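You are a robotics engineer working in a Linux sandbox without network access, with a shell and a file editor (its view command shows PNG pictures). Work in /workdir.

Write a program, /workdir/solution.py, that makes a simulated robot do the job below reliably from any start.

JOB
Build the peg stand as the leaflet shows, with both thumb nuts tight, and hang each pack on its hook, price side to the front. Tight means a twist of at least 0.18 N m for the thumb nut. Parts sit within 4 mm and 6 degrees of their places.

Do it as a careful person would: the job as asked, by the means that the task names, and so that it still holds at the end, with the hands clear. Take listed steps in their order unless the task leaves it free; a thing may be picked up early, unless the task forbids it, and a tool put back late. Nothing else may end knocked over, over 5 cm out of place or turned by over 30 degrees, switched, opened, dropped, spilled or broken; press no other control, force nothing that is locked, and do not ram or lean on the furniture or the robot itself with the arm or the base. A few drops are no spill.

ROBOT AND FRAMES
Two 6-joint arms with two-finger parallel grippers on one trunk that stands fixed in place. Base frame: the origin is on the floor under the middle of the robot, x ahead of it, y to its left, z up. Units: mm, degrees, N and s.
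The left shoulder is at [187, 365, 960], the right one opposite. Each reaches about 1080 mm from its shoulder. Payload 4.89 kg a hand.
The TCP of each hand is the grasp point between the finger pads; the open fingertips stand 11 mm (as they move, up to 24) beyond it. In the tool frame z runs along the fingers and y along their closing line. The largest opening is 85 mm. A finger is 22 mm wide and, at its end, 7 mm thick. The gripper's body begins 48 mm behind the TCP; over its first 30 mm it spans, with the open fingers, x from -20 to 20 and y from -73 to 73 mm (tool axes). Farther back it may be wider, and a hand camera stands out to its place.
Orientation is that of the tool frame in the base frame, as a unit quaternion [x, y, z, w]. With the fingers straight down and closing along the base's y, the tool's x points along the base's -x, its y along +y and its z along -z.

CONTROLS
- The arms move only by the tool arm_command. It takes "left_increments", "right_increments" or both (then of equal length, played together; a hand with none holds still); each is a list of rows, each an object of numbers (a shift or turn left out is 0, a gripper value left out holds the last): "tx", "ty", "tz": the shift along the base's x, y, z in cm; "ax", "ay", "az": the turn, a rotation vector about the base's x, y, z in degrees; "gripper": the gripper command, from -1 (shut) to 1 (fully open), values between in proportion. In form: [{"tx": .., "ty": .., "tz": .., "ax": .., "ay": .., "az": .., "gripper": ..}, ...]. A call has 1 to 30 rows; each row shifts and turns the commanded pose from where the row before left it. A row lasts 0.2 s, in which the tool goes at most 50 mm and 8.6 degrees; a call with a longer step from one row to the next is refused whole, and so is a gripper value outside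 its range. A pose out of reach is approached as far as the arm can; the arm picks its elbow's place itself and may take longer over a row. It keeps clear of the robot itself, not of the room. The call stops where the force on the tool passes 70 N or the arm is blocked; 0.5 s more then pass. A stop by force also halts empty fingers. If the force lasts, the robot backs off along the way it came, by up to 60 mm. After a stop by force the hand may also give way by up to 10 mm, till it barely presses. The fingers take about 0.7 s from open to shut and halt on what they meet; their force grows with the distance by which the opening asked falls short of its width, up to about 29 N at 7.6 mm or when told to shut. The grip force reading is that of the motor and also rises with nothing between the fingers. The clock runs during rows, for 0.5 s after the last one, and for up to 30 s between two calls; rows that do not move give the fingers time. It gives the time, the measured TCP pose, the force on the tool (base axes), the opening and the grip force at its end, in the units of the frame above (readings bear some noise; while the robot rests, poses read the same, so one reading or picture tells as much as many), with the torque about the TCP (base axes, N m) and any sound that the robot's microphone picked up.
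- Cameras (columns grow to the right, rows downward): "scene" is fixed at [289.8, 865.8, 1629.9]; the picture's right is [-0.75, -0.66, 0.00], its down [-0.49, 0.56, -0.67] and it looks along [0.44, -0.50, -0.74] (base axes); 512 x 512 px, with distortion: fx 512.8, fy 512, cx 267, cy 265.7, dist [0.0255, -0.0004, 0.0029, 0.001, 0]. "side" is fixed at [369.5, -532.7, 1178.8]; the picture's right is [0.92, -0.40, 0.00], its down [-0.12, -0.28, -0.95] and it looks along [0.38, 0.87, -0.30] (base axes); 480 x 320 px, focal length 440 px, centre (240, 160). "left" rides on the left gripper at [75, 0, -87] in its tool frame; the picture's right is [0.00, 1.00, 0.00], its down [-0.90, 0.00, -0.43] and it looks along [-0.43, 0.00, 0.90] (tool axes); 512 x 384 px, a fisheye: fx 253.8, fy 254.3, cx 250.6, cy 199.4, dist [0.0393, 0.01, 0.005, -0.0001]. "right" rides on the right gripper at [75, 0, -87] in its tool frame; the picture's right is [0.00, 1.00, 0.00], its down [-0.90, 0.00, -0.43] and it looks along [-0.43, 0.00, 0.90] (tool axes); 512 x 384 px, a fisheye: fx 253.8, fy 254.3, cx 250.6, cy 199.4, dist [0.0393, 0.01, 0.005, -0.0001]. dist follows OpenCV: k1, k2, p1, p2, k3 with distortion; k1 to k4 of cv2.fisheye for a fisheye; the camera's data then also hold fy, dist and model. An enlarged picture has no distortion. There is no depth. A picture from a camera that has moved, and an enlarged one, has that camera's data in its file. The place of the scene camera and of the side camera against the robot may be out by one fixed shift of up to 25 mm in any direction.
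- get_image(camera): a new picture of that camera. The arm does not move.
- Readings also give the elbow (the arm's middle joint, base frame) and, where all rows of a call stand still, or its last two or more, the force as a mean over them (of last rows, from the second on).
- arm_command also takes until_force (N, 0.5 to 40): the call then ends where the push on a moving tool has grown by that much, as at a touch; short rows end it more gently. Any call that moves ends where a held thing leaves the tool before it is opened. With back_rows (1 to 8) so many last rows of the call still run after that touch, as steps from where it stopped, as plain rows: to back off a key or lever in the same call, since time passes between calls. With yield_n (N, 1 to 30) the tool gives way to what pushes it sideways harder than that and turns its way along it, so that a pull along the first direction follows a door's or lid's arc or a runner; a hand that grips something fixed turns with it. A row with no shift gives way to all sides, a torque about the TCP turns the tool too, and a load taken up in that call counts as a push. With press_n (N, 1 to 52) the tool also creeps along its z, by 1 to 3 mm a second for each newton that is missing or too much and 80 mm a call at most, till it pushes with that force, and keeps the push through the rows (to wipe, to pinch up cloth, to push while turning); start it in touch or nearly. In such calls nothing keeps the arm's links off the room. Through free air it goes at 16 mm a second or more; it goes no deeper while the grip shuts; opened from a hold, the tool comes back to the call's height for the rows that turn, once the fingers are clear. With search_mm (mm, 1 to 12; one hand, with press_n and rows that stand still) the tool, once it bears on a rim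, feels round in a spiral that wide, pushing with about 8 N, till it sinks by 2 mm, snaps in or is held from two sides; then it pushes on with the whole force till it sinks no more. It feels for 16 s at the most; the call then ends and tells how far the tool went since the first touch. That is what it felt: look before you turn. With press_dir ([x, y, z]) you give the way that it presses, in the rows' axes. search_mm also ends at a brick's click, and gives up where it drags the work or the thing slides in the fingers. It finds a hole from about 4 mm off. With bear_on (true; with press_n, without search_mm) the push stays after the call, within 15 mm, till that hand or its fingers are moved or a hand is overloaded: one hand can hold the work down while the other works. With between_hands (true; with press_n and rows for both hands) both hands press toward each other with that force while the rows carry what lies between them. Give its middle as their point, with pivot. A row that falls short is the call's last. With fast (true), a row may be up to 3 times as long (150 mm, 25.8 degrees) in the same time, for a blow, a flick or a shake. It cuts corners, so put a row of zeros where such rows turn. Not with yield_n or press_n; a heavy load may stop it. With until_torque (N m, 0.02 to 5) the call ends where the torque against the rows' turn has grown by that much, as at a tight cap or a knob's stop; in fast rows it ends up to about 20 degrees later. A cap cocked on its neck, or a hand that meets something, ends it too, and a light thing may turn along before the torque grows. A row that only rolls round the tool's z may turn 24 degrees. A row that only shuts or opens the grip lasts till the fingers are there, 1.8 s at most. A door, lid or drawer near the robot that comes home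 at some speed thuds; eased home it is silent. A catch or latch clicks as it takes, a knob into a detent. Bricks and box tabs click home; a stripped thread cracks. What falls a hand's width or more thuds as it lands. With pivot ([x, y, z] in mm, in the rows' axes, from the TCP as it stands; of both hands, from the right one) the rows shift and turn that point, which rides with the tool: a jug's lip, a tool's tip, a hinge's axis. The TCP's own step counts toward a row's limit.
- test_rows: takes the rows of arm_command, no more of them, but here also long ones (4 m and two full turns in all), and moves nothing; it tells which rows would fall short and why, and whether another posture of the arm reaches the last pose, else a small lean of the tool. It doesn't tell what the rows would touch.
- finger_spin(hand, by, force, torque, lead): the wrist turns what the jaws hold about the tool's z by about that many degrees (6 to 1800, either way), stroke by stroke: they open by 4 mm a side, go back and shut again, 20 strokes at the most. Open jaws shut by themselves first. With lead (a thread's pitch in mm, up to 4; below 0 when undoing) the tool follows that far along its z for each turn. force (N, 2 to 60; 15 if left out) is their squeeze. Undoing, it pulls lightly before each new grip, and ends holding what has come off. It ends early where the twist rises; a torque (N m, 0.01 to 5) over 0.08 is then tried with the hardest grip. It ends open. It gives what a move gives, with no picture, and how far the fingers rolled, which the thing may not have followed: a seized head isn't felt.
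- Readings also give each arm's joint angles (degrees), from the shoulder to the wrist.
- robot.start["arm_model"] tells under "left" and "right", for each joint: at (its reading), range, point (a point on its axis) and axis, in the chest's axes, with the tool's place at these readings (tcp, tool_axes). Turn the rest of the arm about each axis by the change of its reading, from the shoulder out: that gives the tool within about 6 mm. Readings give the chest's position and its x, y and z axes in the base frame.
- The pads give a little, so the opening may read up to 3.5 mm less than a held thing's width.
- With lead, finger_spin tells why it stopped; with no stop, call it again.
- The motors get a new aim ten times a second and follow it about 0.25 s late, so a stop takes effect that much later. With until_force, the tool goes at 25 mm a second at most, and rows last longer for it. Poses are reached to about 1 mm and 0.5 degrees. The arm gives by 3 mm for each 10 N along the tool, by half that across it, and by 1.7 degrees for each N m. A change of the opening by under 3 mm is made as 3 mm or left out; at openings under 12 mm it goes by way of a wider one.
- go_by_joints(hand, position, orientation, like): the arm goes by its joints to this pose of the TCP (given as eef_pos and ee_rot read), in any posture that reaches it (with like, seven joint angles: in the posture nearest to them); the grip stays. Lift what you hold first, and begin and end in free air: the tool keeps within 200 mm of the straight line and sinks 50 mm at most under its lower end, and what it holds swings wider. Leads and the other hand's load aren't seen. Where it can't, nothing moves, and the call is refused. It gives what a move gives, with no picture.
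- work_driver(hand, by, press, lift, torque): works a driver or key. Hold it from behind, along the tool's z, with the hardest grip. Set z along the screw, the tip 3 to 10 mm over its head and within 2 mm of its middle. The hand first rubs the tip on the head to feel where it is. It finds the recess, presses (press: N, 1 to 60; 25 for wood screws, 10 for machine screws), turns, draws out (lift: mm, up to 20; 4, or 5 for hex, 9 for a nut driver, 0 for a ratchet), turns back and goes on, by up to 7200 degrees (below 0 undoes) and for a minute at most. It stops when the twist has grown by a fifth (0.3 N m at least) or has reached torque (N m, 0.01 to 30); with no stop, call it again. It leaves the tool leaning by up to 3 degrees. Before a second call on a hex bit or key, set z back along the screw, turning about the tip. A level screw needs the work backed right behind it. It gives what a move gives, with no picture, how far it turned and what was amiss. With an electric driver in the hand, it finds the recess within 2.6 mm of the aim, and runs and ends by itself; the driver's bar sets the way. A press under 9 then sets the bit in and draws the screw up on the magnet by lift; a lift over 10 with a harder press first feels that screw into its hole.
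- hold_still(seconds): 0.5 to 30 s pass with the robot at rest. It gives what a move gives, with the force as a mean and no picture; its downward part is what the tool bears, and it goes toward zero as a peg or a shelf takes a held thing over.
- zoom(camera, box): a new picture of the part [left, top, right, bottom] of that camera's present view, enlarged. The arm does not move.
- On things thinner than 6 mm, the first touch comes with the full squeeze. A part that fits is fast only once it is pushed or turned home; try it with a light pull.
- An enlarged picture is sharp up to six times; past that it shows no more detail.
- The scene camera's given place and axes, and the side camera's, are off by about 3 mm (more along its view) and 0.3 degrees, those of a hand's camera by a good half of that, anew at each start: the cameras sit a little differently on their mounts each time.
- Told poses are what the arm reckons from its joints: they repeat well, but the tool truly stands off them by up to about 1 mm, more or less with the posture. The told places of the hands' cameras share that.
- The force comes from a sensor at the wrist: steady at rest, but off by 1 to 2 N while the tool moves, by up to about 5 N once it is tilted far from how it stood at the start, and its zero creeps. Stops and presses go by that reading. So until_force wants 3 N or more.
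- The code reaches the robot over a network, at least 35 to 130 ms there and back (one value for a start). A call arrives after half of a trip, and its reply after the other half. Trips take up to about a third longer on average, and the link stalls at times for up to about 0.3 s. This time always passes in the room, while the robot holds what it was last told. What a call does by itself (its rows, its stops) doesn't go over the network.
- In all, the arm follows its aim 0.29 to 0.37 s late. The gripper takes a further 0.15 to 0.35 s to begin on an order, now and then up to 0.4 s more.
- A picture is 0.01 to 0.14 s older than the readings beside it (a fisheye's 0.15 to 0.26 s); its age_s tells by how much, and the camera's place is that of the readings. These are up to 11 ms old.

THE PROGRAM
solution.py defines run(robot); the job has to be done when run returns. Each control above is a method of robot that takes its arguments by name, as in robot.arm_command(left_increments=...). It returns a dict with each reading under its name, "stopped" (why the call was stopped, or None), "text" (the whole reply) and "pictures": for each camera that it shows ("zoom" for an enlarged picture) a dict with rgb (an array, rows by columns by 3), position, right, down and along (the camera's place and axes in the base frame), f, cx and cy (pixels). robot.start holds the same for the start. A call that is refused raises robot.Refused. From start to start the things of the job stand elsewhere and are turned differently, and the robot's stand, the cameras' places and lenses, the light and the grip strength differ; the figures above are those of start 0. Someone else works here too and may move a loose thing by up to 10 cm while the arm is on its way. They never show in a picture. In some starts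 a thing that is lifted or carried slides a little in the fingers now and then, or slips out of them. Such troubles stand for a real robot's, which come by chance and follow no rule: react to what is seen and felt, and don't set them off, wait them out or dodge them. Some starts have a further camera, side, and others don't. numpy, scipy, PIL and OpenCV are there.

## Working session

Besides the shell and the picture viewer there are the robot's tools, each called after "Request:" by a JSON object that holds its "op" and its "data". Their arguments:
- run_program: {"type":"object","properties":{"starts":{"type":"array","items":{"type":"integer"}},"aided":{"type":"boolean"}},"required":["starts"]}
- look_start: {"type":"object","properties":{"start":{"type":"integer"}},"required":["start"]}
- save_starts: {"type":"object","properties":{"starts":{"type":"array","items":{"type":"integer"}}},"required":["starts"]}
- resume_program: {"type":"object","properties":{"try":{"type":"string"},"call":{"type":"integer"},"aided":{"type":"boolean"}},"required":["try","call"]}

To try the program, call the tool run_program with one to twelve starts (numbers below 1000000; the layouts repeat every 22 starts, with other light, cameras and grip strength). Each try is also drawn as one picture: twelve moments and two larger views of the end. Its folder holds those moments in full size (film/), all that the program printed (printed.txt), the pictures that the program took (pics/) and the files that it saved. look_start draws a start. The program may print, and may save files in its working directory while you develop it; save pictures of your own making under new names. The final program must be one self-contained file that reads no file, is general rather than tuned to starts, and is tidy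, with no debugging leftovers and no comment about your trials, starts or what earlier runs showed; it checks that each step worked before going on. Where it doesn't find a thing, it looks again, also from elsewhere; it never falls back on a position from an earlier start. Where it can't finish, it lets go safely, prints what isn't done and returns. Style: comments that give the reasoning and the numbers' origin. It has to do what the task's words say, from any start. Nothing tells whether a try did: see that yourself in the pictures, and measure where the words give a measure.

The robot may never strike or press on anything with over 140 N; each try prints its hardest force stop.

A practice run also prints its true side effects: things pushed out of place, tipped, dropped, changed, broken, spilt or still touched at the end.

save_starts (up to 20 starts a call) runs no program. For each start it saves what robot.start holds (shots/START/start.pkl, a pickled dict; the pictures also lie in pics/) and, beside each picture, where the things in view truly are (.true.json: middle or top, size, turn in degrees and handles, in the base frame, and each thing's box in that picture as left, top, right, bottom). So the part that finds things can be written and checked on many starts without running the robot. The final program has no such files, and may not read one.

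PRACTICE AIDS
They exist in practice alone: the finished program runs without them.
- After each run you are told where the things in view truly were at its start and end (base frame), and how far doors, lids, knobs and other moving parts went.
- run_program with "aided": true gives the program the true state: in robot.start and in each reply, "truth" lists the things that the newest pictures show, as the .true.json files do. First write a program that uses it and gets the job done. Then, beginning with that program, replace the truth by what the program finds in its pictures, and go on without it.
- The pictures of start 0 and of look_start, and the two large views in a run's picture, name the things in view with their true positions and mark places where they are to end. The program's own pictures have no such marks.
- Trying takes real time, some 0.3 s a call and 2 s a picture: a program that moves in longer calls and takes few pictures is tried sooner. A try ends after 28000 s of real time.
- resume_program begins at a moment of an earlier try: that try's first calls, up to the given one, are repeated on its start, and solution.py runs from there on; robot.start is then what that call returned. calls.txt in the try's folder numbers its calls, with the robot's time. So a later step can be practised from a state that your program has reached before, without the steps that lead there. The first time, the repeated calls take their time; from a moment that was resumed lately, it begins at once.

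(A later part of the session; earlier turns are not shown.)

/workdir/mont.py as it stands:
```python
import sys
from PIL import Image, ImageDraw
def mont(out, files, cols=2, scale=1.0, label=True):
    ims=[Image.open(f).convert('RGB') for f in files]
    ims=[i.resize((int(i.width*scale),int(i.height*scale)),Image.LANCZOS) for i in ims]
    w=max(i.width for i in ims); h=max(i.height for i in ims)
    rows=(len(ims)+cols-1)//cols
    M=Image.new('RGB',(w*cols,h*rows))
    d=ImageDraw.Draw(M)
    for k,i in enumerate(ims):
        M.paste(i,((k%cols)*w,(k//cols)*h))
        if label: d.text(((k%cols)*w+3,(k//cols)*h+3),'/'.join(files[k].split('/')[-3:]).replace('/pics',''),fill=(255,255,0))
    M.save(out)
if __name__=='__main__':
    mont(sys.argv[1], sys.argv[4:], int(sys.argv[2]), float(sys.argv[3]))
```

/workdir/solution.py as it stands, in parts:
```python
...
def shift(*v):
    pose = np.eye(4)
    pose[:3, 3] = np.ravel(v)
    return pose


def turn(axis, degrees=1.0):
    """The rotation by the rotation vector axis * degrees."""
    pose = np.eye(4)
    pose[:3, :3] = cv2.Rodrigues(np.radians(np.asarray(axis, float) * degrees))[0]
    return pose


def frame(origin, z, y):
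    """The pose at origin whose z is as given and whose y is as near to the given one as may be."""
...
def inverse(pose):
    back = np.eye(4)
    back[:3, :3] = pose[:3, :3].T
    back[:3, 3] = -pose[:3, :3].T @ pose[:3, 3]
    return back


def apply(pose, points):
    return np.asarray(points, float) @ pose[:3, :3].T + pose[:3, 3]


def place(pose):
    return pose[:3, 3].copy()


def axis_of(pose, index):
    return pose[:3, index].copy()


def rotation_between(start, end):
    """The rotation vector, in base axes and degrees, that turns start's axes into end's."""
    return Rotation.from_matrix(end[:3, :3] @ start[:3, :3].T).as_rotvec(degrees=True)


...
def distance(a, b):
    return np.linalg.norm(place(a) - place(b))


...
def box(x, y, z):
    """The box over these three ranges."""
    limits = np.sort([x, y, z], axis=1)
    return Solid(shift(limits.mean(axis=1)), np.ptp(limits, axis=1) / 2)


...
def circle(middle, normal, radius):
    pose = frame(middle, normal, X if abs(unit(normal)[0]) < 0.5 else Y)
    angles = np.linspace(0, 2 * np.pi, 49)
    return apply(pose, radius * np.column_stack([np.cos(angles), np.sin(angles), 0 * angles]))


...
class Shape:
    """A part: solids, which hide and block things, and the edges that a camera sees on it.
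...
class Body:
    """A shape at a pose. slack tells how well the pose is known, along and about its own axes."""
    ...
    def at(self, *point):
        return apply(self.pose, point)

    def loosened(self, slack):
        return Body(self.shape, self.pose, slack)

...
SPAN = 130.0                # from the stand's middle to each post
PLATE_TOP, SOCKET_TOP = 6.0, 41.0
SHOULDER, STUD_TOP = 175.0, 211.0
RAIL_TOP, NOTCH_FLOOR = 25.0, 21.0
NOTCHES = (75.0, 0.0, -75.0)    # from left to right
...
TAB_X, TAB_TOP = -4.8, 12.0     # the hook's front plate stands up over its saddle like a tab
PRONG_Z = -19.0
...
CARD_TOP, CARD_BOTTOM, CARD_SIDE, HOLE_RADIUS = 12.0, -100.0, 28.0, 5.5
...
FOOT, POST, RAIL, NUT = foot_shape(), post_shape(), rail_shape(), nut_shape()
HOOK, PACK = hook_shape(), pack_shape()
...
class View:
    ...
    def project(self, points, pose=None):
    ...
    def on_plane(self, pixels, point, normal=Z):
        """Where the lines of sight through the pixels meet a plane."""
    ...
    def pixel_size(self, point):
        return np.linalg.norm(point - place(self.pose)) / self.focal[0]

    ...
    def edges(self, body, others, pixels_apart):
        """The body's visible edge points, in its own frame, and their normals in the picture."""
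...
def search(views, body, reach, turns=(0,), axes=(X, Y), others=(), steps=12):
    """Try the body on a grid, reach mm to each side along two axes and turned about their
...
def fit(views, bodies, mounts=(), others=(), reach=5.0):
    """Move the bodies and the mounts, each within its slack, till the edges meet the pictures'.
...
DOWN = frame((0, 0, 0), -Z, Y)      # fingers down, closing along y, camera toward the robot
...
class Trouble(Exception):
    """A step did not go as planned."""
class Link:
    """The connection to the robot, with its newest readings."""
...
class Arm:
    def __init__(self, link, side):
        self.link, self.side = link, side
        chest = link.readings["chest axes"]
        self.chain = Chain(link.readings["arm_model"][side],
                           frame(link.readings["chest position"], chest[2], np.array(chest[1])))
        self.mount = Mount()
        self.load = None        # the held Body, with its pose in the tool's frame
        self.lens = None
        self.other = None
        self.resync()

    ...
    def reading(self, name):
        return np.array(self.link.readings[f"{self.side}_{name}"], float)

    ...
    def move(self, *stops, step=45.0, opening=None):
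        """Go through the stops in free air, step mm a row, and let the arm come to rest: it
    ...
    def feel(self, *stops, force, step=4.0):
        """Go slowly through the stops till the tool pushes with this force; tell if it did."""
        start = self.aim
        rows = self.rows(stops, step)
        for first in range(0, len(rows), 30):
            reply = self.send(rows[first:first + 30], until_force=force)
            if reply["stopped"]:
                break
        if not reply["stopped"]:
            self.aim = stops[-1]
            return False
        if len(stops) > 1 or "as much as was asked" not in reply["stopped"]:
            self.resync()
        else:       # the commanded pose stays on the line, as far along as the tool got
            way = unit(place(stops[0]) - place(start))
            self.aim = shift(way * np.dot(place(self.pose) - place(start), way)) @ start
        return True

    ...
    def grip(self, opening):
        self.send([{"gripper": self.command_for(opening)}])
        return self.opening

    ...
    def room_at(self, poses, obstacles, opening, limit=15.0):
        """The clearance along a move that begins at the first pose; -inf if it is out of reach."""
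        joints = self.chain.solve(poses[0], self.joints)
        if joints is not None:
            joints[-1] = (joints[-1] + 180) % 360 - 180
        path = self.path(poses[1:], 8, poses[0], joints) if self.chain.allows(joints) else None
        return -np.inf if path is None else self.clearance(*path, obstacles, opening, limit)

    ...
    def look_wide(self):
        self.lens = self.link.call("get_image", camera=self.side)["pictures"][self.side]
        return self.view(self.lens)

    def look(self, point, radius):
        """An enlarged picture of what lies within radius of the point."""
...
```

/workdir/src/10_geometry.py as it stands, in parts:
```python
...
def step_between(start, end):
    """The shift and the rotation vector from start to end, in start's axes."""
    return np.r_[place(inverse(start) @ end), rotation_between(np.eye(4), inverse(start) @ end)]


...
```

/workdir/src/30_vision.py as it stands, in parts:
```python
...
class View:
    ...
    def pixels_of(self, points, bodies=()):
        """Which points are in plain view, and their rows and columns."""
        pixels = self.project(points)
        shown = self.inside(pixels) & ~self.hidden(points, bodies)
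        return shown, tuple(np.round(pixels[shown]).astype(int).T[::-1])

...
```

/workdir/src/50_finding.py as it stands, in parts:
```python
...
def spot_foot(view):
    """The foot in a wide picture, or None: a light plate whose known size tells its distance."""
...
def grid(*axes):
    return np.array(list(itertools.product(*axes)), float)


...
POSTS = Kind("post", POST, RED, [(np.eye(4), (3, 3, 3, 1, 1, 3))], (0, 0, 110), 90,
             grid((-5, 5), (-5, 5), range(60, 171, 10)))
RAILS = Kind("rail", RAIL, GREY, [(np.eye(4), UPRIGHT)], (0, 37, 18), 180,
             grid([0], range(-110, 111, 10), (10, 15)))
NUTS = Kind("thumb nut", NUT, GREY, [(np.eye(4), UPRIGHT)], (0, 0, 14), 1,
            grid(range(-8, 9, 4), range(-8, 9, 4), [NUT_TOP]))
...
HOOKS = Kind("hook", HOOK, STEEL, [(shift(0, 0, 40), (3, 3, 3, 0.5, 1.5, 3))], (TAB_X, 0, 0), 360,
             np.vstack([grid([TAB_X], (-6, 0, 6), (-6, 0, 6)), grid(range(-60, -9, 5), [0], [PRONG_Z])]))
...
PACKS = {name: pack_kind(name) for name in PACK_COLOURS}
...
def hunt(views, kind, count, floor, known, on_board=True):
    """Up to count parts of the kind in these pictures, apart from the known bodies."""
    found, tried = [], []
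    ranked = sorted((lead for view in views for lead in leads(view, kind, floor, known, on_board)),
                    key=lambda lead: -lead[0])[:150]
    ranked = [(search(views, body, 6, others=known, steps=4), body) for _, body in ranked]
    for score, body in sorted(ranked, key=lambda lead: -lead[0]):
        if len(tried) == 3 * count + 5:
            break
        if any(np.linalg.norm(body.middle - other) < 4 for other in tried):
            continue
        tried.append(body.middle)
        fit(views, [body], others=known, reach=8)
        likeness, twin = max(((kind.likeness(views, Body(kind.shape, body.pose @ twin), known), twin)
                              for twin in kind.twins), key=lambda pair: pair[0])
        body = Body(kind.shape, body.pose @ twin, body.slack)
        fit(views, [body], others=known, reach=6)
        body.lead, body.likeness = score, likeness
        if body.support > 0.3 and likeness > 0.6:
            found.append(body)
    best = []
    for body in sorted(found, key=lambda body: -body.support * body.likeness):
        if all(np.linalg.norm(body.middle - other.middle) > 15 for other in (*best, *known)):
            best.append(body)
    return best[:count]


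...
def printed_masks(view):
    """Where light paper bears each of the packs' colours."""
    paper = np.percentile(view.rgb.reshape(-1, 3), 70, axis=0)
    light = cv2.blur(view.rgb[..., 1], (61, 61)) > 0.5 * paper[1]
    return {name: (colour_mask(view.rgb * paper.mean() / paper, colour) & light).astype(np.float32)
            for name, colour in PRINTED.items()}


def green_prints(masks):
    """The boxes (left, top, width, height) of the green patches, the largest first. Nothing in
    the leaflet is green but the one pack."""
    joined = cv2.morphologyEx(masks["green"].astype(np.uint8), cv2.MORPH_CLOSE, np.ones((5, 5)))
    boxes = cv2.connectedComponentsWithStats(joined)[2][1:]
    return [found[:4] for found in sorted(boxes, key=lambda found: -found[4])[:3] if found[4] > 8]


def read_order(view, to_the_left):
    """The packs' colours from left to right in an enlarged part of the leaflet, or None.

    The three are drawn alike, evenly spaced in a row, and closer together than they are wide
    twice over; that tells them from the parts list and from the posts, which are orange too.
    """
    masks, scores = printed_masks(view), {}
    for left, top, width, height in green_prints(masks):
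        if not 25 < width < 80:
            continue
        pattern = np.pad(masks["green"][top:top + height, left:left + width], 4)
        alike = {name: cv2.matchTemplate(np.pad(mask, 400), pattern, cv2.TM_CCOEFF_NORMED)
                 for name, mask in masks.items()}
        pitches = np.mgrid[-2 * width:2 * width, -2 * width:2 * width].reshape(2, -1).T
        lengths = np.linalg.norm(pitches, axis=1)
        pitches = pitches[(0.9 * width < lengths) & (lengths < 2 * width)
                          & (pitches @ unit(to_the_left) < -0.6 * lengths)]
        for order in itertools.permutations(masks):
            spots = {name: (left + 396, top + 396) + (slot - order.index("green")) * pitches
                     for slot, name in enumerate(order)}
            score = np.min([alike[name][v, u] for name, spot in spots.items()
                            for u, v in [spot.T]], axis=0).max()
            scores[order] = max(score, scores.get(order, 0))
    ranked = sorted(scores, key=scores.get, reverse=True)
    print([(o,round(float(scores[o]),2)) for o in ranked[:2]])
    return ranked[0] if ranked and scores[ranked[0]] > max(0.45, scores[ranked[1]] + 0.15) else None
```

View /workdir/v/a.png

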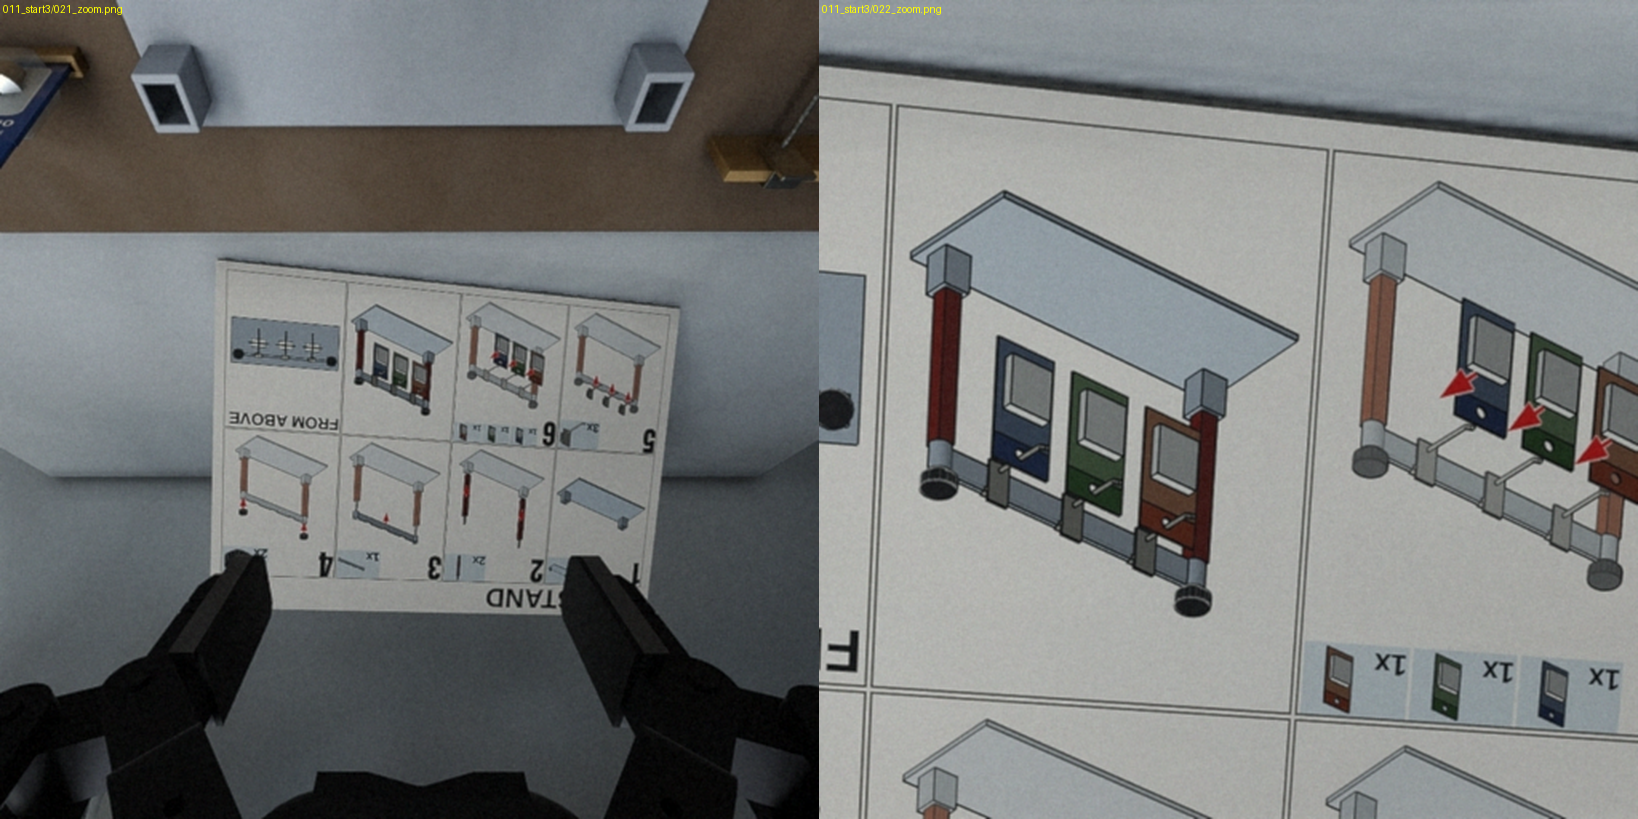

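```bash
cd /workdir && python3 - <<'E'
import re
p='src/50_finding.py'; s=open(p).read()
s=s.replace("    print([(o,round(float(scores[o]),2)) for o in ranked[:2]])\n","    log('order',[(o,round(float(scores[o]),2)) for o in ranked[:2]])  #dev\n")
s=s.replace("max(0.45, scores[ranked[1]] + 0.15)","max(0.35, scores[ranked[1]] + 0.12)")
s=s.replace("""    ranked = [(search(views, body, 6, others=known, steps=4), body) for _, body in ranked]
    for score, body in sorted(ranked, key=lambda lead: -lead[0]):
""","""    for body in sorted((body for _, body in ranked),
                       key=lambda body: -search(views, body, 6, others=known, steps=4)):
""")
s=s.replace("""        body.lead, body.likeness = score, likeness
        if body.support > 0.3 and likeness > 0.6:
            found.append(body)
    best = []
    for body in sorted(found, key=lambda body: -body.support * body.likeness):
""","""        if body.support > 0.3 and likeness > 0.6:
            found.append((body.support * likeness, body))
    best = []
    for _, body in sorted(found, key=lambda pair: -pair[0]):
""")
open(p,'w').write(s)
E
cat > dev/build.sh <<'E'
#!/bin/bash
# build.sh final | dev [extra files]   (lines ending in #dev are dropped from the final build)
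cd /workdir
if [ "$1" = final ]; then cat src/*.py | grep -v '#dev$' > solution.py; else shift; cat src/*.py dev/log.py "$@" > solution.py; fi
python3 -m py_compile solution.py && rm -rf __pycache__
E
cat > dev/log.py <<'E'


# ---- dev logging
import time as _time
_DEV = {'link': None, 'calls': 0, 'n': 0}
np.set_printoptions(precision=1, suppress=True, linewidth=200)
def _fmt(a):
    if isinstance(a, (float, np.floating)): return f'{a:.2f}'
    if isinstance(a, np.ndarray) and a.shape == (4, 4):
        return f"{place(a)}r{Rotation.from_matrix(a[:3,:3]).as_rotvec(degrees=True)}"
    return str(a)
def log(*a):
    link = _DEV['link']
    t = link.readings.get('clock', 0) if link else 0
    print(f"[{_DEV['calls']} {t:.0f}s]", *map(_fmt, a), flush=True)
_call = Link.call
def _logged_call(self, control, **arguments):
    _DEV['link'] = self; _DEV['calls'] += 1
    reply = _call(self, control, **arguments)
    if reply.get('stopped') and 'as much as was asked' not in reply['stopped']: log('STOP', reply['stopped'][:200])
    for line in reply.get('text', '').splitlines():
        if any(w in line.lower() for w in ('sound', 'thud', 'click', 'crack', 'microphone')): log('SOUND', line[:200])
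    return reply
Link.call = _logged_call
_NAMES = {id(POST): 'post', id(RAIL): 'rail', id(NUT): 'nut', id(HOOK): 'hook', id(PACK): 'pack', id(FOOT): 'foot'}
def err(body):
    link = _DEV['link']; T = [t for t in (link.readings.get('truth') or []) if _NAMES[id(body.shape)] in t['name'].split() and 'centre' in t] if link else []
    if not T: return f'{body.middle} s{body.support:.2f}'
    t = min(T, key=lambda t: np.linalg.norm(body.middle - t['centre']))
    return f"{body.middle} s{body.support:.2f} err{body.middle - t['centre']}"
def snap(name, views, bodies, others=()):
    ims = []
    for v in views:
        im = (255 * (v.rgb / 255.) ** 0.65).astype(np.uint8)
        for b in bodies:
            loc, n = v.edges(b, [o for o in (*bodies, *others) if o is not b], 6)
            for p in v.project(apply(b.pose, loc)):
                cv2.circle(im, tuple(np.round(p * 16).astype(int)), 10, (0, 255, 0), -1, cv2.LINE_AA, 4)
        ims.append(cv2.copyMakeBorder(im, 0, 512 - im.shape[0], 0, 512 - im.shape[1], cv2.BORDER_CONSTANT))
    if ims: cv2.imwrite(f"o{_DEV['calls']:04d}_{name.replace(' ', '_')}.jpg", np.hstack(ims)[..., ::-1])
def checkpoint(job):
    import pickle
    st = dict(foot=job.foot.pose, mounts=[(a.mount.pose, a.mount.grey) for a in (job.arm, job.helper)], model=job.link.readings['arm_model'], order=job.order,
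              loose=[(k.name, b.pose, b.slack) for k, bs in job.loose.items() for b in bs], seats={s.name: (s.part.pose, s.done) for s in job.seats if s.part is not None})
    pickle.dump(st, open(f"state{_DEV['calls']:04d}.pkl", 'wb')); log('checkpoint')
E
cat > src/60_stand.py <<'E'


# ----------------------------------------------------------------------------------------------
# How the parts are held, and where they go.
# ----------------------------------------------------------------------------------------------

class Grasp:
    """The tool's pose in a part's frame, the part's width there, and how far to open for it."""

    def __init__(self, pose, width, opening, cost=0.0):
        self.pose, self.width, self.opening, self.cost = pose, width, opening, cost


def from_above(point, closing, width, opening, leans=(0,), cost=0.0):
    """Grasps with the camera on either side, leaning about the closing line by each of leans."""
    return [Grasp(shift(point) @ turn(closing, lean) @ frame((0, 0, 0), -Z, side * closing),
                  width, opening, cost + 3 * abs(lean)) for lean in leans for side in (1, -1)]


# The fingertips reach 24 mm past the TCP. They stay 3 to 5 mm over whatever lies under them: the
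# board, the foot's plate beside a rail, the rail under a nut, the saddle behind a hook's tab.
NUT_GRIP = 26.5
GRASPS = {
    POST: from_above(Z * (SHOULDER - 7), Y, 16, 40),
    RAIL: from_above(Z * 29, X, 6, 26) + from_above(Z * 33, X, 6, 20, cost=40),
    NUT: from_above(Z * NUT_GRIP, Y, 30, 50) + from_above(Z * NUT_GRIP, Y, 30, 38, cost=40),
    HOOK: from_above((TAB_X, 0, 27.5), X, 2, 17),
}


class Seat:
    """A place in the finished stand.

    base: the seats that have to be filled first. where: gives the pose of a part in this one.
    entry: how far above that pose the part first meets the stand. mouth: the point of the part,
    in its own frame, that does so.
    """

    def __init__(self, name, kind, base, where, entry=0.0, mouth=(0, 0, 0)):
        self.name, self.kind, self.base, self.where = name, kind, base, where
        self.entry, self.mouth = entry, mouth
        self.part, self.done = None, False


def plan_stand(foot, order):
    """The seats in the leaflet's order. Each pose comes from the parts below as last measured."""
    def level(point, along):
        return frame(point, Z, along)

    def stud(post):
        return post.part.at(0, 0, STUD_TOP)

    def post_pose(y):
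        return foot.pose @ shift(0, y, PLATE_TOP)

    def rail_pose():
        left, right = map(stud, posts)
        middle = np.r_[(left + right)[:2] / 2, foot.at(0, 0, PLATE_TOP + SHOULDER)[2]]
        return level(middle, left - right)

    def nut_pose(post):
        # A nut that is not yet turned sinks 4 mm onto the stud's tip.
        height = foot.at(0, 0, PLATE_TOP + STUD_TOP - 4)[2]
        return level(np.r_[stud(post)[:2], height], axis_of(foot.pose, 1))

    def hook_pose(y):
        along = axis_of(rail.part.pose, 1)
        return (level(place(rail.part.pose), along * np.sign(along @ axis_of(foot.pose, 1)))
                @ shift(0, y, NOTCH_FLOOR))

    def pack_pose(hook):
        # Seen from above in the leaflet, the cards hang 34 mm in front of the rail's middle.
        return level(hook.part.at(-34, 0, PRONG_Z + 2 - HOLE_RADIUS), axis_of(hook.part.pose, 1))

    sides = {"left": SPAN, "right": -SPAN}
    posts = [Seat(f"{side} post", POSTS, [], functools.partial(post_pose, y),
                  SOCKET_TOP - PLATE_TOP) for side, y in sides.items()]
    rail = Seat("rail", RAILS, posts, rail_pose, STUD_TOP - SHOULDER, (0, 0, NOTCH_FLOOR))
    nuts = [Seat(f"{side} thumb nut", NUTS, [post, rail], functools.partial(nut_pose, post), 4)
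            for side, post in zip(sides, posts)]
    hooks = [Seat(f"{side} hook", HOOKS, [rail], functools.partial(hook_pose, y), 31,
                  (TAB_X, 0, -15)) for side, y in zip(("left", "middle", "right"), NOTCHES)]
    packs = [Seat(f"{colour} pack", PACKS[colour], [hook], functools.partial(pack_pose, hook))
             for colour, hook in zip(order, hooks)]
    return posts + [rail] + nuts + hooks + packs
E
cat > src/70_job.py <<'E'


# ----------------------------------------------------------------------------------------------
# The job.
# ----------------------------------------------------------------------------------------------

SHOULDERS = {"left": np.array([187.0, 365, 960]), "right": np.array([187.0, -365, 960])}
# The table under the foot, and the layer over it in which the holders of the parts stand.
TABLE = Shape([box((-400, 400), (-800, 800), (-60, 0))], spacing=400)
HOLDERS = Shape([box((-400, 400), (-800, 800), (-60, 42))], spacing=400)
SUPPLY = {POSTS: 2, **{kind: 1 for kind in PACKS.values()}, RAILS: 1, NUTS: 2, HOOKS: 3}
BACK_OFF = 60.0
PITCH = 1.25            # of the studs' M8 thread


def vantage(point, azimuth, pitch, away):
    """A pose of the tool from which its camera sees the point beside the fingers."""
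    return shift(point) @ turn(Z, azimuth) @ turn(Y, -pitch) @ DOWN @ shift(-30, 0, -away)


def raised(pose, height):
    return shift(0, 0, height) @ pose


class Job:
    def __init__(self, robot):
        self.link = Link(robot)
        self.arm, self.helper = Arm(self.link, "left"), Arm(self.link, "right")
        self.arm.other, self.helper.other = self.helper, self.arm
        self.foot, self.order, self.seats, self.surveys = None, None, [], 0
        self.loose = {kind: [] for kind in SUPPLY}

    # -- what is known

    def bodies(self, *but):
        known = [self.foot, *(seat.part for seat in self.seats if seat.part is not None),
                 *itertools.chain(*self.loose.values())]
        return [body for body in known if body not in but]

    def obstacles(self, *but):
        return [Body(TABLE, self.foot.pose), *self.bodies(*but)]

    def travel(self, goal, opening=None):
        self.arm.travel(goal, [Body(HOLDERS, self.foot.pose), *self.bodies()], opening)

    def free(self, pose):
        return self.arm.room_at([pose], [Body(HOLDERS, self.foot.pose), *self.bodies()],
                                self.arm.opening) > 10

    # -- getting to know the table

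    def park(self, arm):
        """Over the shoulder's height the hand clears all that stands on the table."""
        rest = shift(SHOULDERS[arm.side] + (300, 0, 150)) @ DOWN
        arm.move(raised(arm.aim, max(0, rest[2, 3] - arm.aim[2, 3])), rest)

    def find_foot(self):
        arm = self.arm
        arm.move(raised(arm.aim, max(0, SHOULDERS["left"][2] + 150 - arm.aim[2, 3])))
        for ahead, aside in ((590, 0), (520, -200), (520, 200), (420, 0), (420, -400)):
            arm.move(shift(SHOULDERS["left"] + (ahead, aside, 150)) @ DOWN)
            foot = spot_foot(arm.look_wide())
            if foot is not None:
                return foot
        raise Trouble("the foot of the stand is not to be seen")

    def overview(self):
        """Six overlapping pictures of the board; each new survey takes them from other angles."""
        views, yaw = [], (0, 35, -35)[self.surveys % 3]
        self.surveys += 1
        for ahead, aside in ((-85, 0), (-85, 260), (-230, 260), (-230, 0), (-230, -260), (-85, -260)):
            pose = (self.foot.pose @ shift(ahead, aside, 360) @ turn(Y, -15 * (ahead < -100))
                    @ turn(Z, yaw) @ DOWN)
            if self.free(pose):
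                self.travel(pose)
                views.append(self.arm.look(self.foot.at(-65, aside, 0), 215))
        return views

    def take_stock(self, views):
        """Find the parts that are not yet built in; the big and plain ones first, so that they
        are known where they hide the small ones."""
        self.loose = {kind: [] for kind in SUPPLY}
        for kind, count in SUPPLY.items():
            count -= sum(seat.kind is kind and seat.part is not None for seat in self.seats)
            if count:
                self.loose[kind] = hunt(views, kind, count, self.foot.pose[2, 3], self.bodies())
                log('stock', kind.name, *[err(b) + ';' for b in self.loose[kind]])  #dev

    def calibrate(self):
        """Learn how the camera sits on the hand by looking at the sockets from many sides: rolls
        tell its place across the tool, and leans its place along it."""
        left, right = (self.foot.pose @ shift(0, y, SOCKET_TOP) for y in (SPAN, -SPAN))
        sights = [(left, turn(Z, yaw), away) for yaw, away in (
            (0, 140), (90, 140), (170, 140), (170, 45), (90, 45), (0, 45), (-90, 45), (-90, 140))]
        sights += [(left, lean, 70) for lean in (turn(X, 30), turn(X, -30), turn(Y, -30))]
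        sights += [(right, np.eye(4), 140), (right, np.eye(4), 45)]
        views = []
        for socket, attitude, away in sights:
            pose = socket @ attitude @ DOWN @ shift(0, 0, -away)
            if self.free(pose):
                self.travel(pose)
                views.append(self.arm.look(place(socket), 35))
        self.foot = self.foot.loosened(3, 3, 3, 0.05, 0.05, 1)
        fit(views, [self.foot], [self.arm.mount], reach=22)
        if fit(views, [self.foot], [self.arm.mount], reach=8) < 0.4:
            raise Trouble("the camera could not be calibrated on the foot")
        log('calibrated', len(views), self.foot.pose, self.foot.support, self.arm.mount.pose)  #dev

    def read_leaflet(self):
        """The leaflet leans behind the foot. Green specks in it are enlarged till one proves to
        be the middle of the row of packs."""
        for aside in (0, 120, -120):
            self.travel(self.foot.pose @ shift(0, aside, 300) @ turn(Y, -40) @ DOWN)
            sheet = self.foot.at(230, aside, 90)
            whole = self.arm.look(sheet, 280)
            for left, top, width, height in green_prints(printed_masks(whole)):
                speck = whole.on_plane((left + width / 2, top + height / 2), sheet,
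                                       axis_of(whole.pose, 2))[0]
                view = self.arm.look(speck, 90)
                order = read_order(view, view.project(speck + axis_of(self.foot.pose, 1))
                                   - view.project(speck))
                if order is not None:
                    return order
        raise Trouble("the order of the packs could not be read from the leaflet")

    def prepare(self):
        self.park(self.helper)
        self.foot = self.find_foot()
        views = self.overview()
        self.foot = self.foot.loosened(4, 4, 5, 0.05, 0.05, 1)
        fit(views, [self.foot], [self.arm.mount], reach=10)
        plate = apply(self.foot.pose, grid(range(-50, 10, 5), range(-100, 101, 10), [PLATE_TOP]))
        grey = np.median(np.vstack([view.rgb[view.pixels_of(plate)[1]] for view in views]), axis=0)
        self.arm.mount.grey = grey / grey.mean()
        log('foot', self.foot.pose, self.foot.support)  #dev
        self.take_stock(views)
        self.calibrate()
        self.order = self.read_leaflet()
        self.seats = plan_stand(self.foot, self.order)

    # -- looking closely

    def inspect(self, body, point=None, radius=None):
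        """Two pictures of a body, or of a part of it, from well apart."""
        point = body.middle if point is None else point
        radius = body.shape.radius + 15 if radius is None else radius
        views = []
        for side in (1, -1):
            for more, pitch, azimuth in itertools.product((0, 50, 110), (25, 40), (40, 20)):
                pose = vantage(point, side * azimuth, pitch, max(120, radius + 45) + more)
                if self.free(pose):
                    self.travel(pose)
                    views.append(self.arm.look(point, radius))
                    break
        return views

    def measure(self, body, views, reach, turns=(0,), others=None):
        """Fit the body, which may be reach mm off, to the pictures; tell if they show it."""
        others = self.bodies(body) if others is None else others
        body.guess = body.pose
        if reach > 3:
            search(views, body, reach, turns, others=others)
        pixel = np.mean([view.pixel_size(body.middle) for view in views] or [1])
        fit(views, [body], others=others, reach=np.clip(2.5 / pixel, 5, 20))
        return fit(views, [body], others=others, reach=5) > 0.35

    def look_in_hand(self, point, radius):
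        """Measure how the load sits in the fingers. They hold it on their middle plane, but it
        can slide in that plane and turn about their closing line."""
        arm, load = self.arm, self.arm.load
        view = arm.look(apply(arm.pose @ load.pose, point), radius)
        held = Body(load.shape, arm.pose @ load.pose, (0.7, 0.15, 0.7, 0.2, 1, 0.3),
                    inverse(load.pose))
        fit([view], [held], reach=np.clip(2 / view.pixel_size(held.at(*point)), 5, 20))
        fit([view], [held], reach=5)
        log('in hand', held.step, err(held))  #dev
        snap('hand', [view], [held])  #dev
        load.pose = inverse(arm.pose) @ held.pose
        return view, held

    # -- fetching

    def choose_grasp(self, body, seat):
        """The easiest way to take the body so that it can also be put in its seat. The body is
        given that one of its like poses that goes with it."""
        options = []
        for spin in range(0, 360, max(seat.kind.symmetry, 30)):
            for grasp in GRASPS[body.shape]:
                ends = body.pose @ turn(Z, spin) @ grasp.pose, seat.where() @ grasp.pose
                twist = sum(np.linalg.norm(rotation_between(DOWN, end)) for end in ends)
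                options.append((grasp.cost + twist / 4, spin, grasp, ends))
        for _, spin, grasp, ends in sorted(options, key=lambda option: option[0]):
            if all(self.arm.room_at([end @ shift(0, 0, -BACK_OFF), end], self.obstacles(body),
                                    grasp.opening) > 1 for end in ends):
                body.pose = body.pose @ turn(Z, spin)
                return grasp
        raise Trouble(f"there is no room to take the {seat.kind.name}")

    def fetch(self, seat):
        arm, kind = self.arm, seat.kind
        if not self.loose[kind]:
            self.take_stock(self.overview())
        if not self.loose[kind]:
            raise Trouble(f"no {kind.name} is to be seen")
        body = min(self.loose[kind], key=lambda body: distance(body.pose, seat.where()))
        views = self.inspect(body)
        seen = self.measure(body, views, 8, (-4, 0, 4))
        log('inspected', seat.name, err(body))  #dev
        snap('inspect', views, [body], self.bodies())  #dev
        if seen:
            grasp = self.choose_grasp(body, seat)
            self.travel(body.pose @ grasp.pose @ shift(0, 0, -BACK_OFF), grasp.opening)
            # The last look comes right before the grasp, in case the part was moved meanwhile.
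            views.append(arm.look(body.middle, body.shape.radius + 10))
            self.measure(body, views, 0)
            seen = fit(views[-1:], [body.loosened(0, 0, 0, 0, 0, 0)], others=self.bodies(body)) > 0.3
            log('hover', seen, err(body))  #dev
            snap('hover', views[-1:], [body], self.bodies())  #dev
        if not seen:
            self.loose[kind] = []
            raise Trouble(f"the {kind.name} is no longer where it was")
        pose = body.pose @ grasp.pose
        arm.move(pose @ shift(0, 0, -BACK_OFF + 15))
        if arm.feel(pose, force=5):
            raise Trouble(f"the fingers met something on their way to the {kind.name}")
        width = arm.grip(0)
        log('gripped', width)  #dev
        if not grasp.width - 1.2 < width < grasp.width + 2:
            raise Trouble(f"the fingers did not close on the {kind.name}")
        self.loose[kind].remove(body)
        arm.load, arm.grasp = Body(body.shape, inverse(arm.pose) @ body.pose), grasp
        arm.move(raised(arm.aim, BACK_OFF), step=20)

    # -- building in

    def holding_at(self, pose):
        """The tool's pose that brings its load to this one."""
        return pose @ inverse(self.arm.load.pose)

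    def lower_into(self, seat):
        arm = self.arm
        self.travel(self.holding_at(raised(seat.where(), seat.entry + 30)))
        self.look_in_hand(arm.load.shape.middle, min(arm.load.shape.radius + 10, 90))
        arm.move(self.holding_at(raised(seat.where(), seat.entry + 5)), step=15)
        self.look_in_hand(seat.mouth, 50)
        for miss in [(0, 0)] + [radius * np.array([np.cos(angle), np.sin(angle)])
                                for radius in (0.9, 1.8) for angle in np.radians(range(0, 360, 60))]:
            target = shift(*miss, 0) @ seat.where()
            arm.move(self.holding_at(raised(target, seat.entry + 3)), step=10)
            touched = arm.feel(self.holding_at(raised(target, -4)), force=5, step=2)
            short = (arm.pose @ arm.load.pose)[2, 3] - target[2, 3]
            log('peck', np.array(miss, float), touched, short, arm.reading('wrist_force'))  #dev
            if short < 1.8:
                return
        raise Trouble(f"the {seat.name} does not go home")

    def let_go(self):
        arm = self.arm
        body = Body(arm.load.shape, arm.pose @ arm.load.pose)
        arm.grip(arm.grasp.opening)
        arm.load = None
        arm.move(arm.aim @ shift(0, 0, -BACK_OFF), step=20)
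        return body

    def check(self, seat):
        """Measure the part in a seat; tell if it sits as it should."""
        seat.part = seat.part.loosened(1.5, 1.5, 1, 0.7, 0.7, 2)
        views = self.inspect(seat.part)
        seen = self.measure(seat.part, views, 0)
        off = step_between(seat.where(), seat.part.pose)
        log('check', seat.name, seen, off, err(seat.part))  #dev
        snap('check', views, [seat.part], self.bodies())  #dev
        return seen and np.linalg.norm(off[:3]) < 3 and np.linalg.norm(off[3:]) < 5

    def fill(self, seat):
        self.fetch(seat)
        self.lower_into(seat)
        seat.part = self.let_go()
        seat.done = self.check(seat)


def run(robot):
    job = Job(robot)
    job.prepare()
    checkpoint(job)  #dev
    for seat in job.seats[:8]:
        job.fill(seat)
        checkpoint(job)  #dev
E
dev/build.sh dev && echo ok
```

```text
ok
```

Request:
{"op": "run_program", "data": {"starts": [2], "aided": true}}

```text
start 2: the program crashed; ended at 204 s after 83 calls; force stops 0; side effects: ps post is still touched; picture: runs/012_start2/film.png
truly, at the start (base frame, mm): stand post middle [710.0, 700.0, 854.0], turned -90.0 degrees; stand post middle [710.0, 610.0, 854.0], turned -90.0 degrees; notched rail middle [731.0, 362.0, 761.0], turned 92.0 degrees; display hook middle [861.0, 745.0, 781.0], turned -90.0 degrees; tea infuser pack middle [855.0, 68.0, 805.0], turned -90.0 degrees; display hook middle [861.0, 670.0, 781.0], turned -90.0 degrees; bottle stopper pack middle [855.0, -19.0, 805.0], turned -90.0 degrees; display hook middle [861.0, 595.0, 781.0], turned -90.0 degrees; oil pourer pack middle [855.0, 155.0, 805.0], turned -90.0 degrees; thumb nut middle [715.0, 130.0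, 758.0], turned -90.0 degrees; thumb nut middle [710.0, 64.0, 758.0], turned 40.0 degrees; tea towel middle [773.0, -147.0, 780.0], its own corners [[745.0, -114.0, 745.0], [868.0, -192.0, 745.0], [837.0, -108.0, 745.0], [672.0, -121.0, 745.0]], 17% lying open; blue towel tub middle [790.0, -165.0, 767.0], turned -90.0 degrees
truly, at the end (base frame, mm): stand post middle [710.0, 700.0, 854.0], turned -90.0 degrees; stand post middle [860.0, 499.0, 892.0], turned -90.0 degrees; notched rail middle [731.0, 362.0, 761.0], turned 92.0 degrees; display hook middle [861.0, 745.0, 781.0], turned -90.0 degrees; tea infuser pack middle [855.0, 68.0, 805.0], turned -90.0 degrees; display hook middle [861.0, 670.0, 781.0], turned -90.0 degrees; bottle stopper pack middle [855.0, -19.0, 805.0], turned -90.0 degrees; display hook middle [861.0, 595.0, 781.0], turned -90.0 degrees; oil pourer pack middle [855.0, 155.0, 805.0], turned -90.0 degrees; thumb nut middle [715.0, 130.0, 758.0], turned -90.0 degrees; thumb nut middle [710.0, 64.0, 758.0], turned 40.0 degrees; stand foot middle [822.0, 370.0, 769.0], turned -90.0 degrees; brown work board middle [795.0, 370.0, 764.0], turned -90.0 degrees; peg stand leaflet middle [1078.0, 421.0, 873.0], turned -89.0 degrees
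stock post [709.6 699.5 853.6] s0.67 err[-0.4 -0.5 -0.4]; [708.  610.2 857.6] s0.69 err[-2.   0.2  3.6];
[16 24s] stock orange pack [853.4  67.4 804.9] s0.79 err[-1.6 -0.6 -0.1];
[16 24s] stock green pack [853.4 -18.8 804.8] s0.78 err[-1.6  0.2 -0.2];
[16 24s] stock blue pack [855.5 154.1 805.8] s0.79 err[ 0.5 -0.9  0.8];
[16 24s] stock rail [731.3 361.2 761.5] s0.81 err[ 0.3 -0.8  0.5];
[16 24s] stock thumb nut [715.3 129.1 757.8] s0.73 err[ 0.3 -0.9 -0.2]; [710.2  63.2 759.2] s0.71 err[ 0.2 -0.8  1.2];
[16 24s] stock hook [861.4 669.1 778.4] s0.64 err[ 0.4 -0.9 -2.6]; [861.7 593.9 782.2] s0.60 err[ 0.7 -1.1  1.2]; [861.9 741.  792.1] s0.47 err[ 0.9 -4.  11.1];
[40 93s] calibrated 12 [860.  369.2 748.7]r[-0.  0. -0.] 0.67 [-0.8 -2.1 -2.3]r[-0.5  0.   0. ]
[43 98s] order [(('orange', 'green', 'blue'), 0.53), (('orange', 'blue', 'green'), 0.0)]
[43 98s] checkpoint
[47 105s] inspected left post [710.  609.6 858.7] s0.63 err[-0.  -0.4  4.7]
[49 108s] hover True [710.  609.5 857.1] s0.67 err[-0.  -0.5  3.1]
[52 115s] gripped 16.10
[55 119s] in hand [-0.2  0.5 -0.  -0.1  0.1  0.1] [860.1 499.7 925.2] s0.81 err[ 0.1 -0.3  3.2]
[57 121s] in hand [-0.1 -0.1 -0.   0.1 -0.3 -0.1] [860.3 499.7 900.1] s0.84 err[ 0.3 -0.3  3.1]
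[59 128s] peck [0. 0.] True 3.51 [-0.2 -0.2  1.8]
[61 135s] peck [0.9 0. ] True 3.61 [-0.6  0.1  1.1]
[63 142s] peck [0.5 0.8] True 3.62 [-0.3 -0.1  1.3]
[65 146s] peck [-0.4  0.8] True 35.51 [ 0.3 -0.5 -1.6]
[67 152s] peck [-0.9  0. ] True 3.61 [-0.3 -0.2  0.9]
[69 159s] peck [-0.5 -0.8] True 3.61 [-0.2  0.6  1.1]
[71 166s] peck [ 0.5 -0.8] True 3.41 [-0.4  0.1  0.9]
[73 173s] peck [1.8 0. ] True 3.81 [-0.3 -0.4  0.7]
[75 180s] peck [0.9 1.6] True 3.42 [-0.4  0.1  1.6]
[77 186s] peck [-0.9  1.6] True 3.51 [ 0.  -1.   1.1]
[79 193s] peck [-1.8  0. ] True 3.71 [0.2 0.2 0.9]
[81 200s] peck [-0.9 -1.6] True 3.71 [-0.5  1.4  1.2]
[83 204s] peck [ 0.9 -1.6] True 35.41 [-0.4  0.4 -1. ]
Traceback (most recent call last):
  File "solution.py", line 1463, in run
    job.fill(seat)
    ~~~~~~~~^^^^^^
  File "solution.py", line 1453, in fill
    self.lower_into(seat)
    ~~~~~~~~~~~~~~~^^^^^^
  File "solution.py", line 1431, in lower_into
    raise Trouble(f"the {seat.name} does not go home")
<run_path>.Trouble: the left post does not go home
```

```bash
cd /workdir && ls runs/012_start2 && python3 mont.py v/a.png 1 1.0 runs/012_start2/o0047*.jpg && python3 mont.py v/b.png 3 1.0 runs/012_start2/o0049*.jpg runs/012_start2/o0055*.jpg runs/012_start2/o0057*.jpg && python3 -c "
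import cv2,numpy as np
a,b=cv2.imread('v/a.png'),cv2.imread('v/b.png')
a=cv2.copyMakeBorder(a,0,0,0,b.shape[1]-a.shape[1],0); cv2.imwrite('v/a.png',np.vstack([a,b]))"; sed -n 55,70p runs/012_start2/calls.txt
```

```text
calls.txt
film
film.png
o0047_inspect.jpg
o0049_hover.jpg
o0055_hand.jpg
o0057_hand.jpg
pics
printed.txt
solution.py
state0043.pkl
55 119.5 s zoom
56 121.4 s arm_command
57 121.5 s zoom
58 123.3 s arm_command
59 128.2 s arm_command
60 130.4 s arm_command
61 135.1 s arm_command
62 137.3 s arm_command
63 141.9 s arm_command
64 144.1 s arm_command
65 145.6 s arm_command
66 147.2 s arm_command
67 152.2 s arm_command
68 154.3 s arm_command
69 159.0 s arm_command
70 161.2 s arm_command
```

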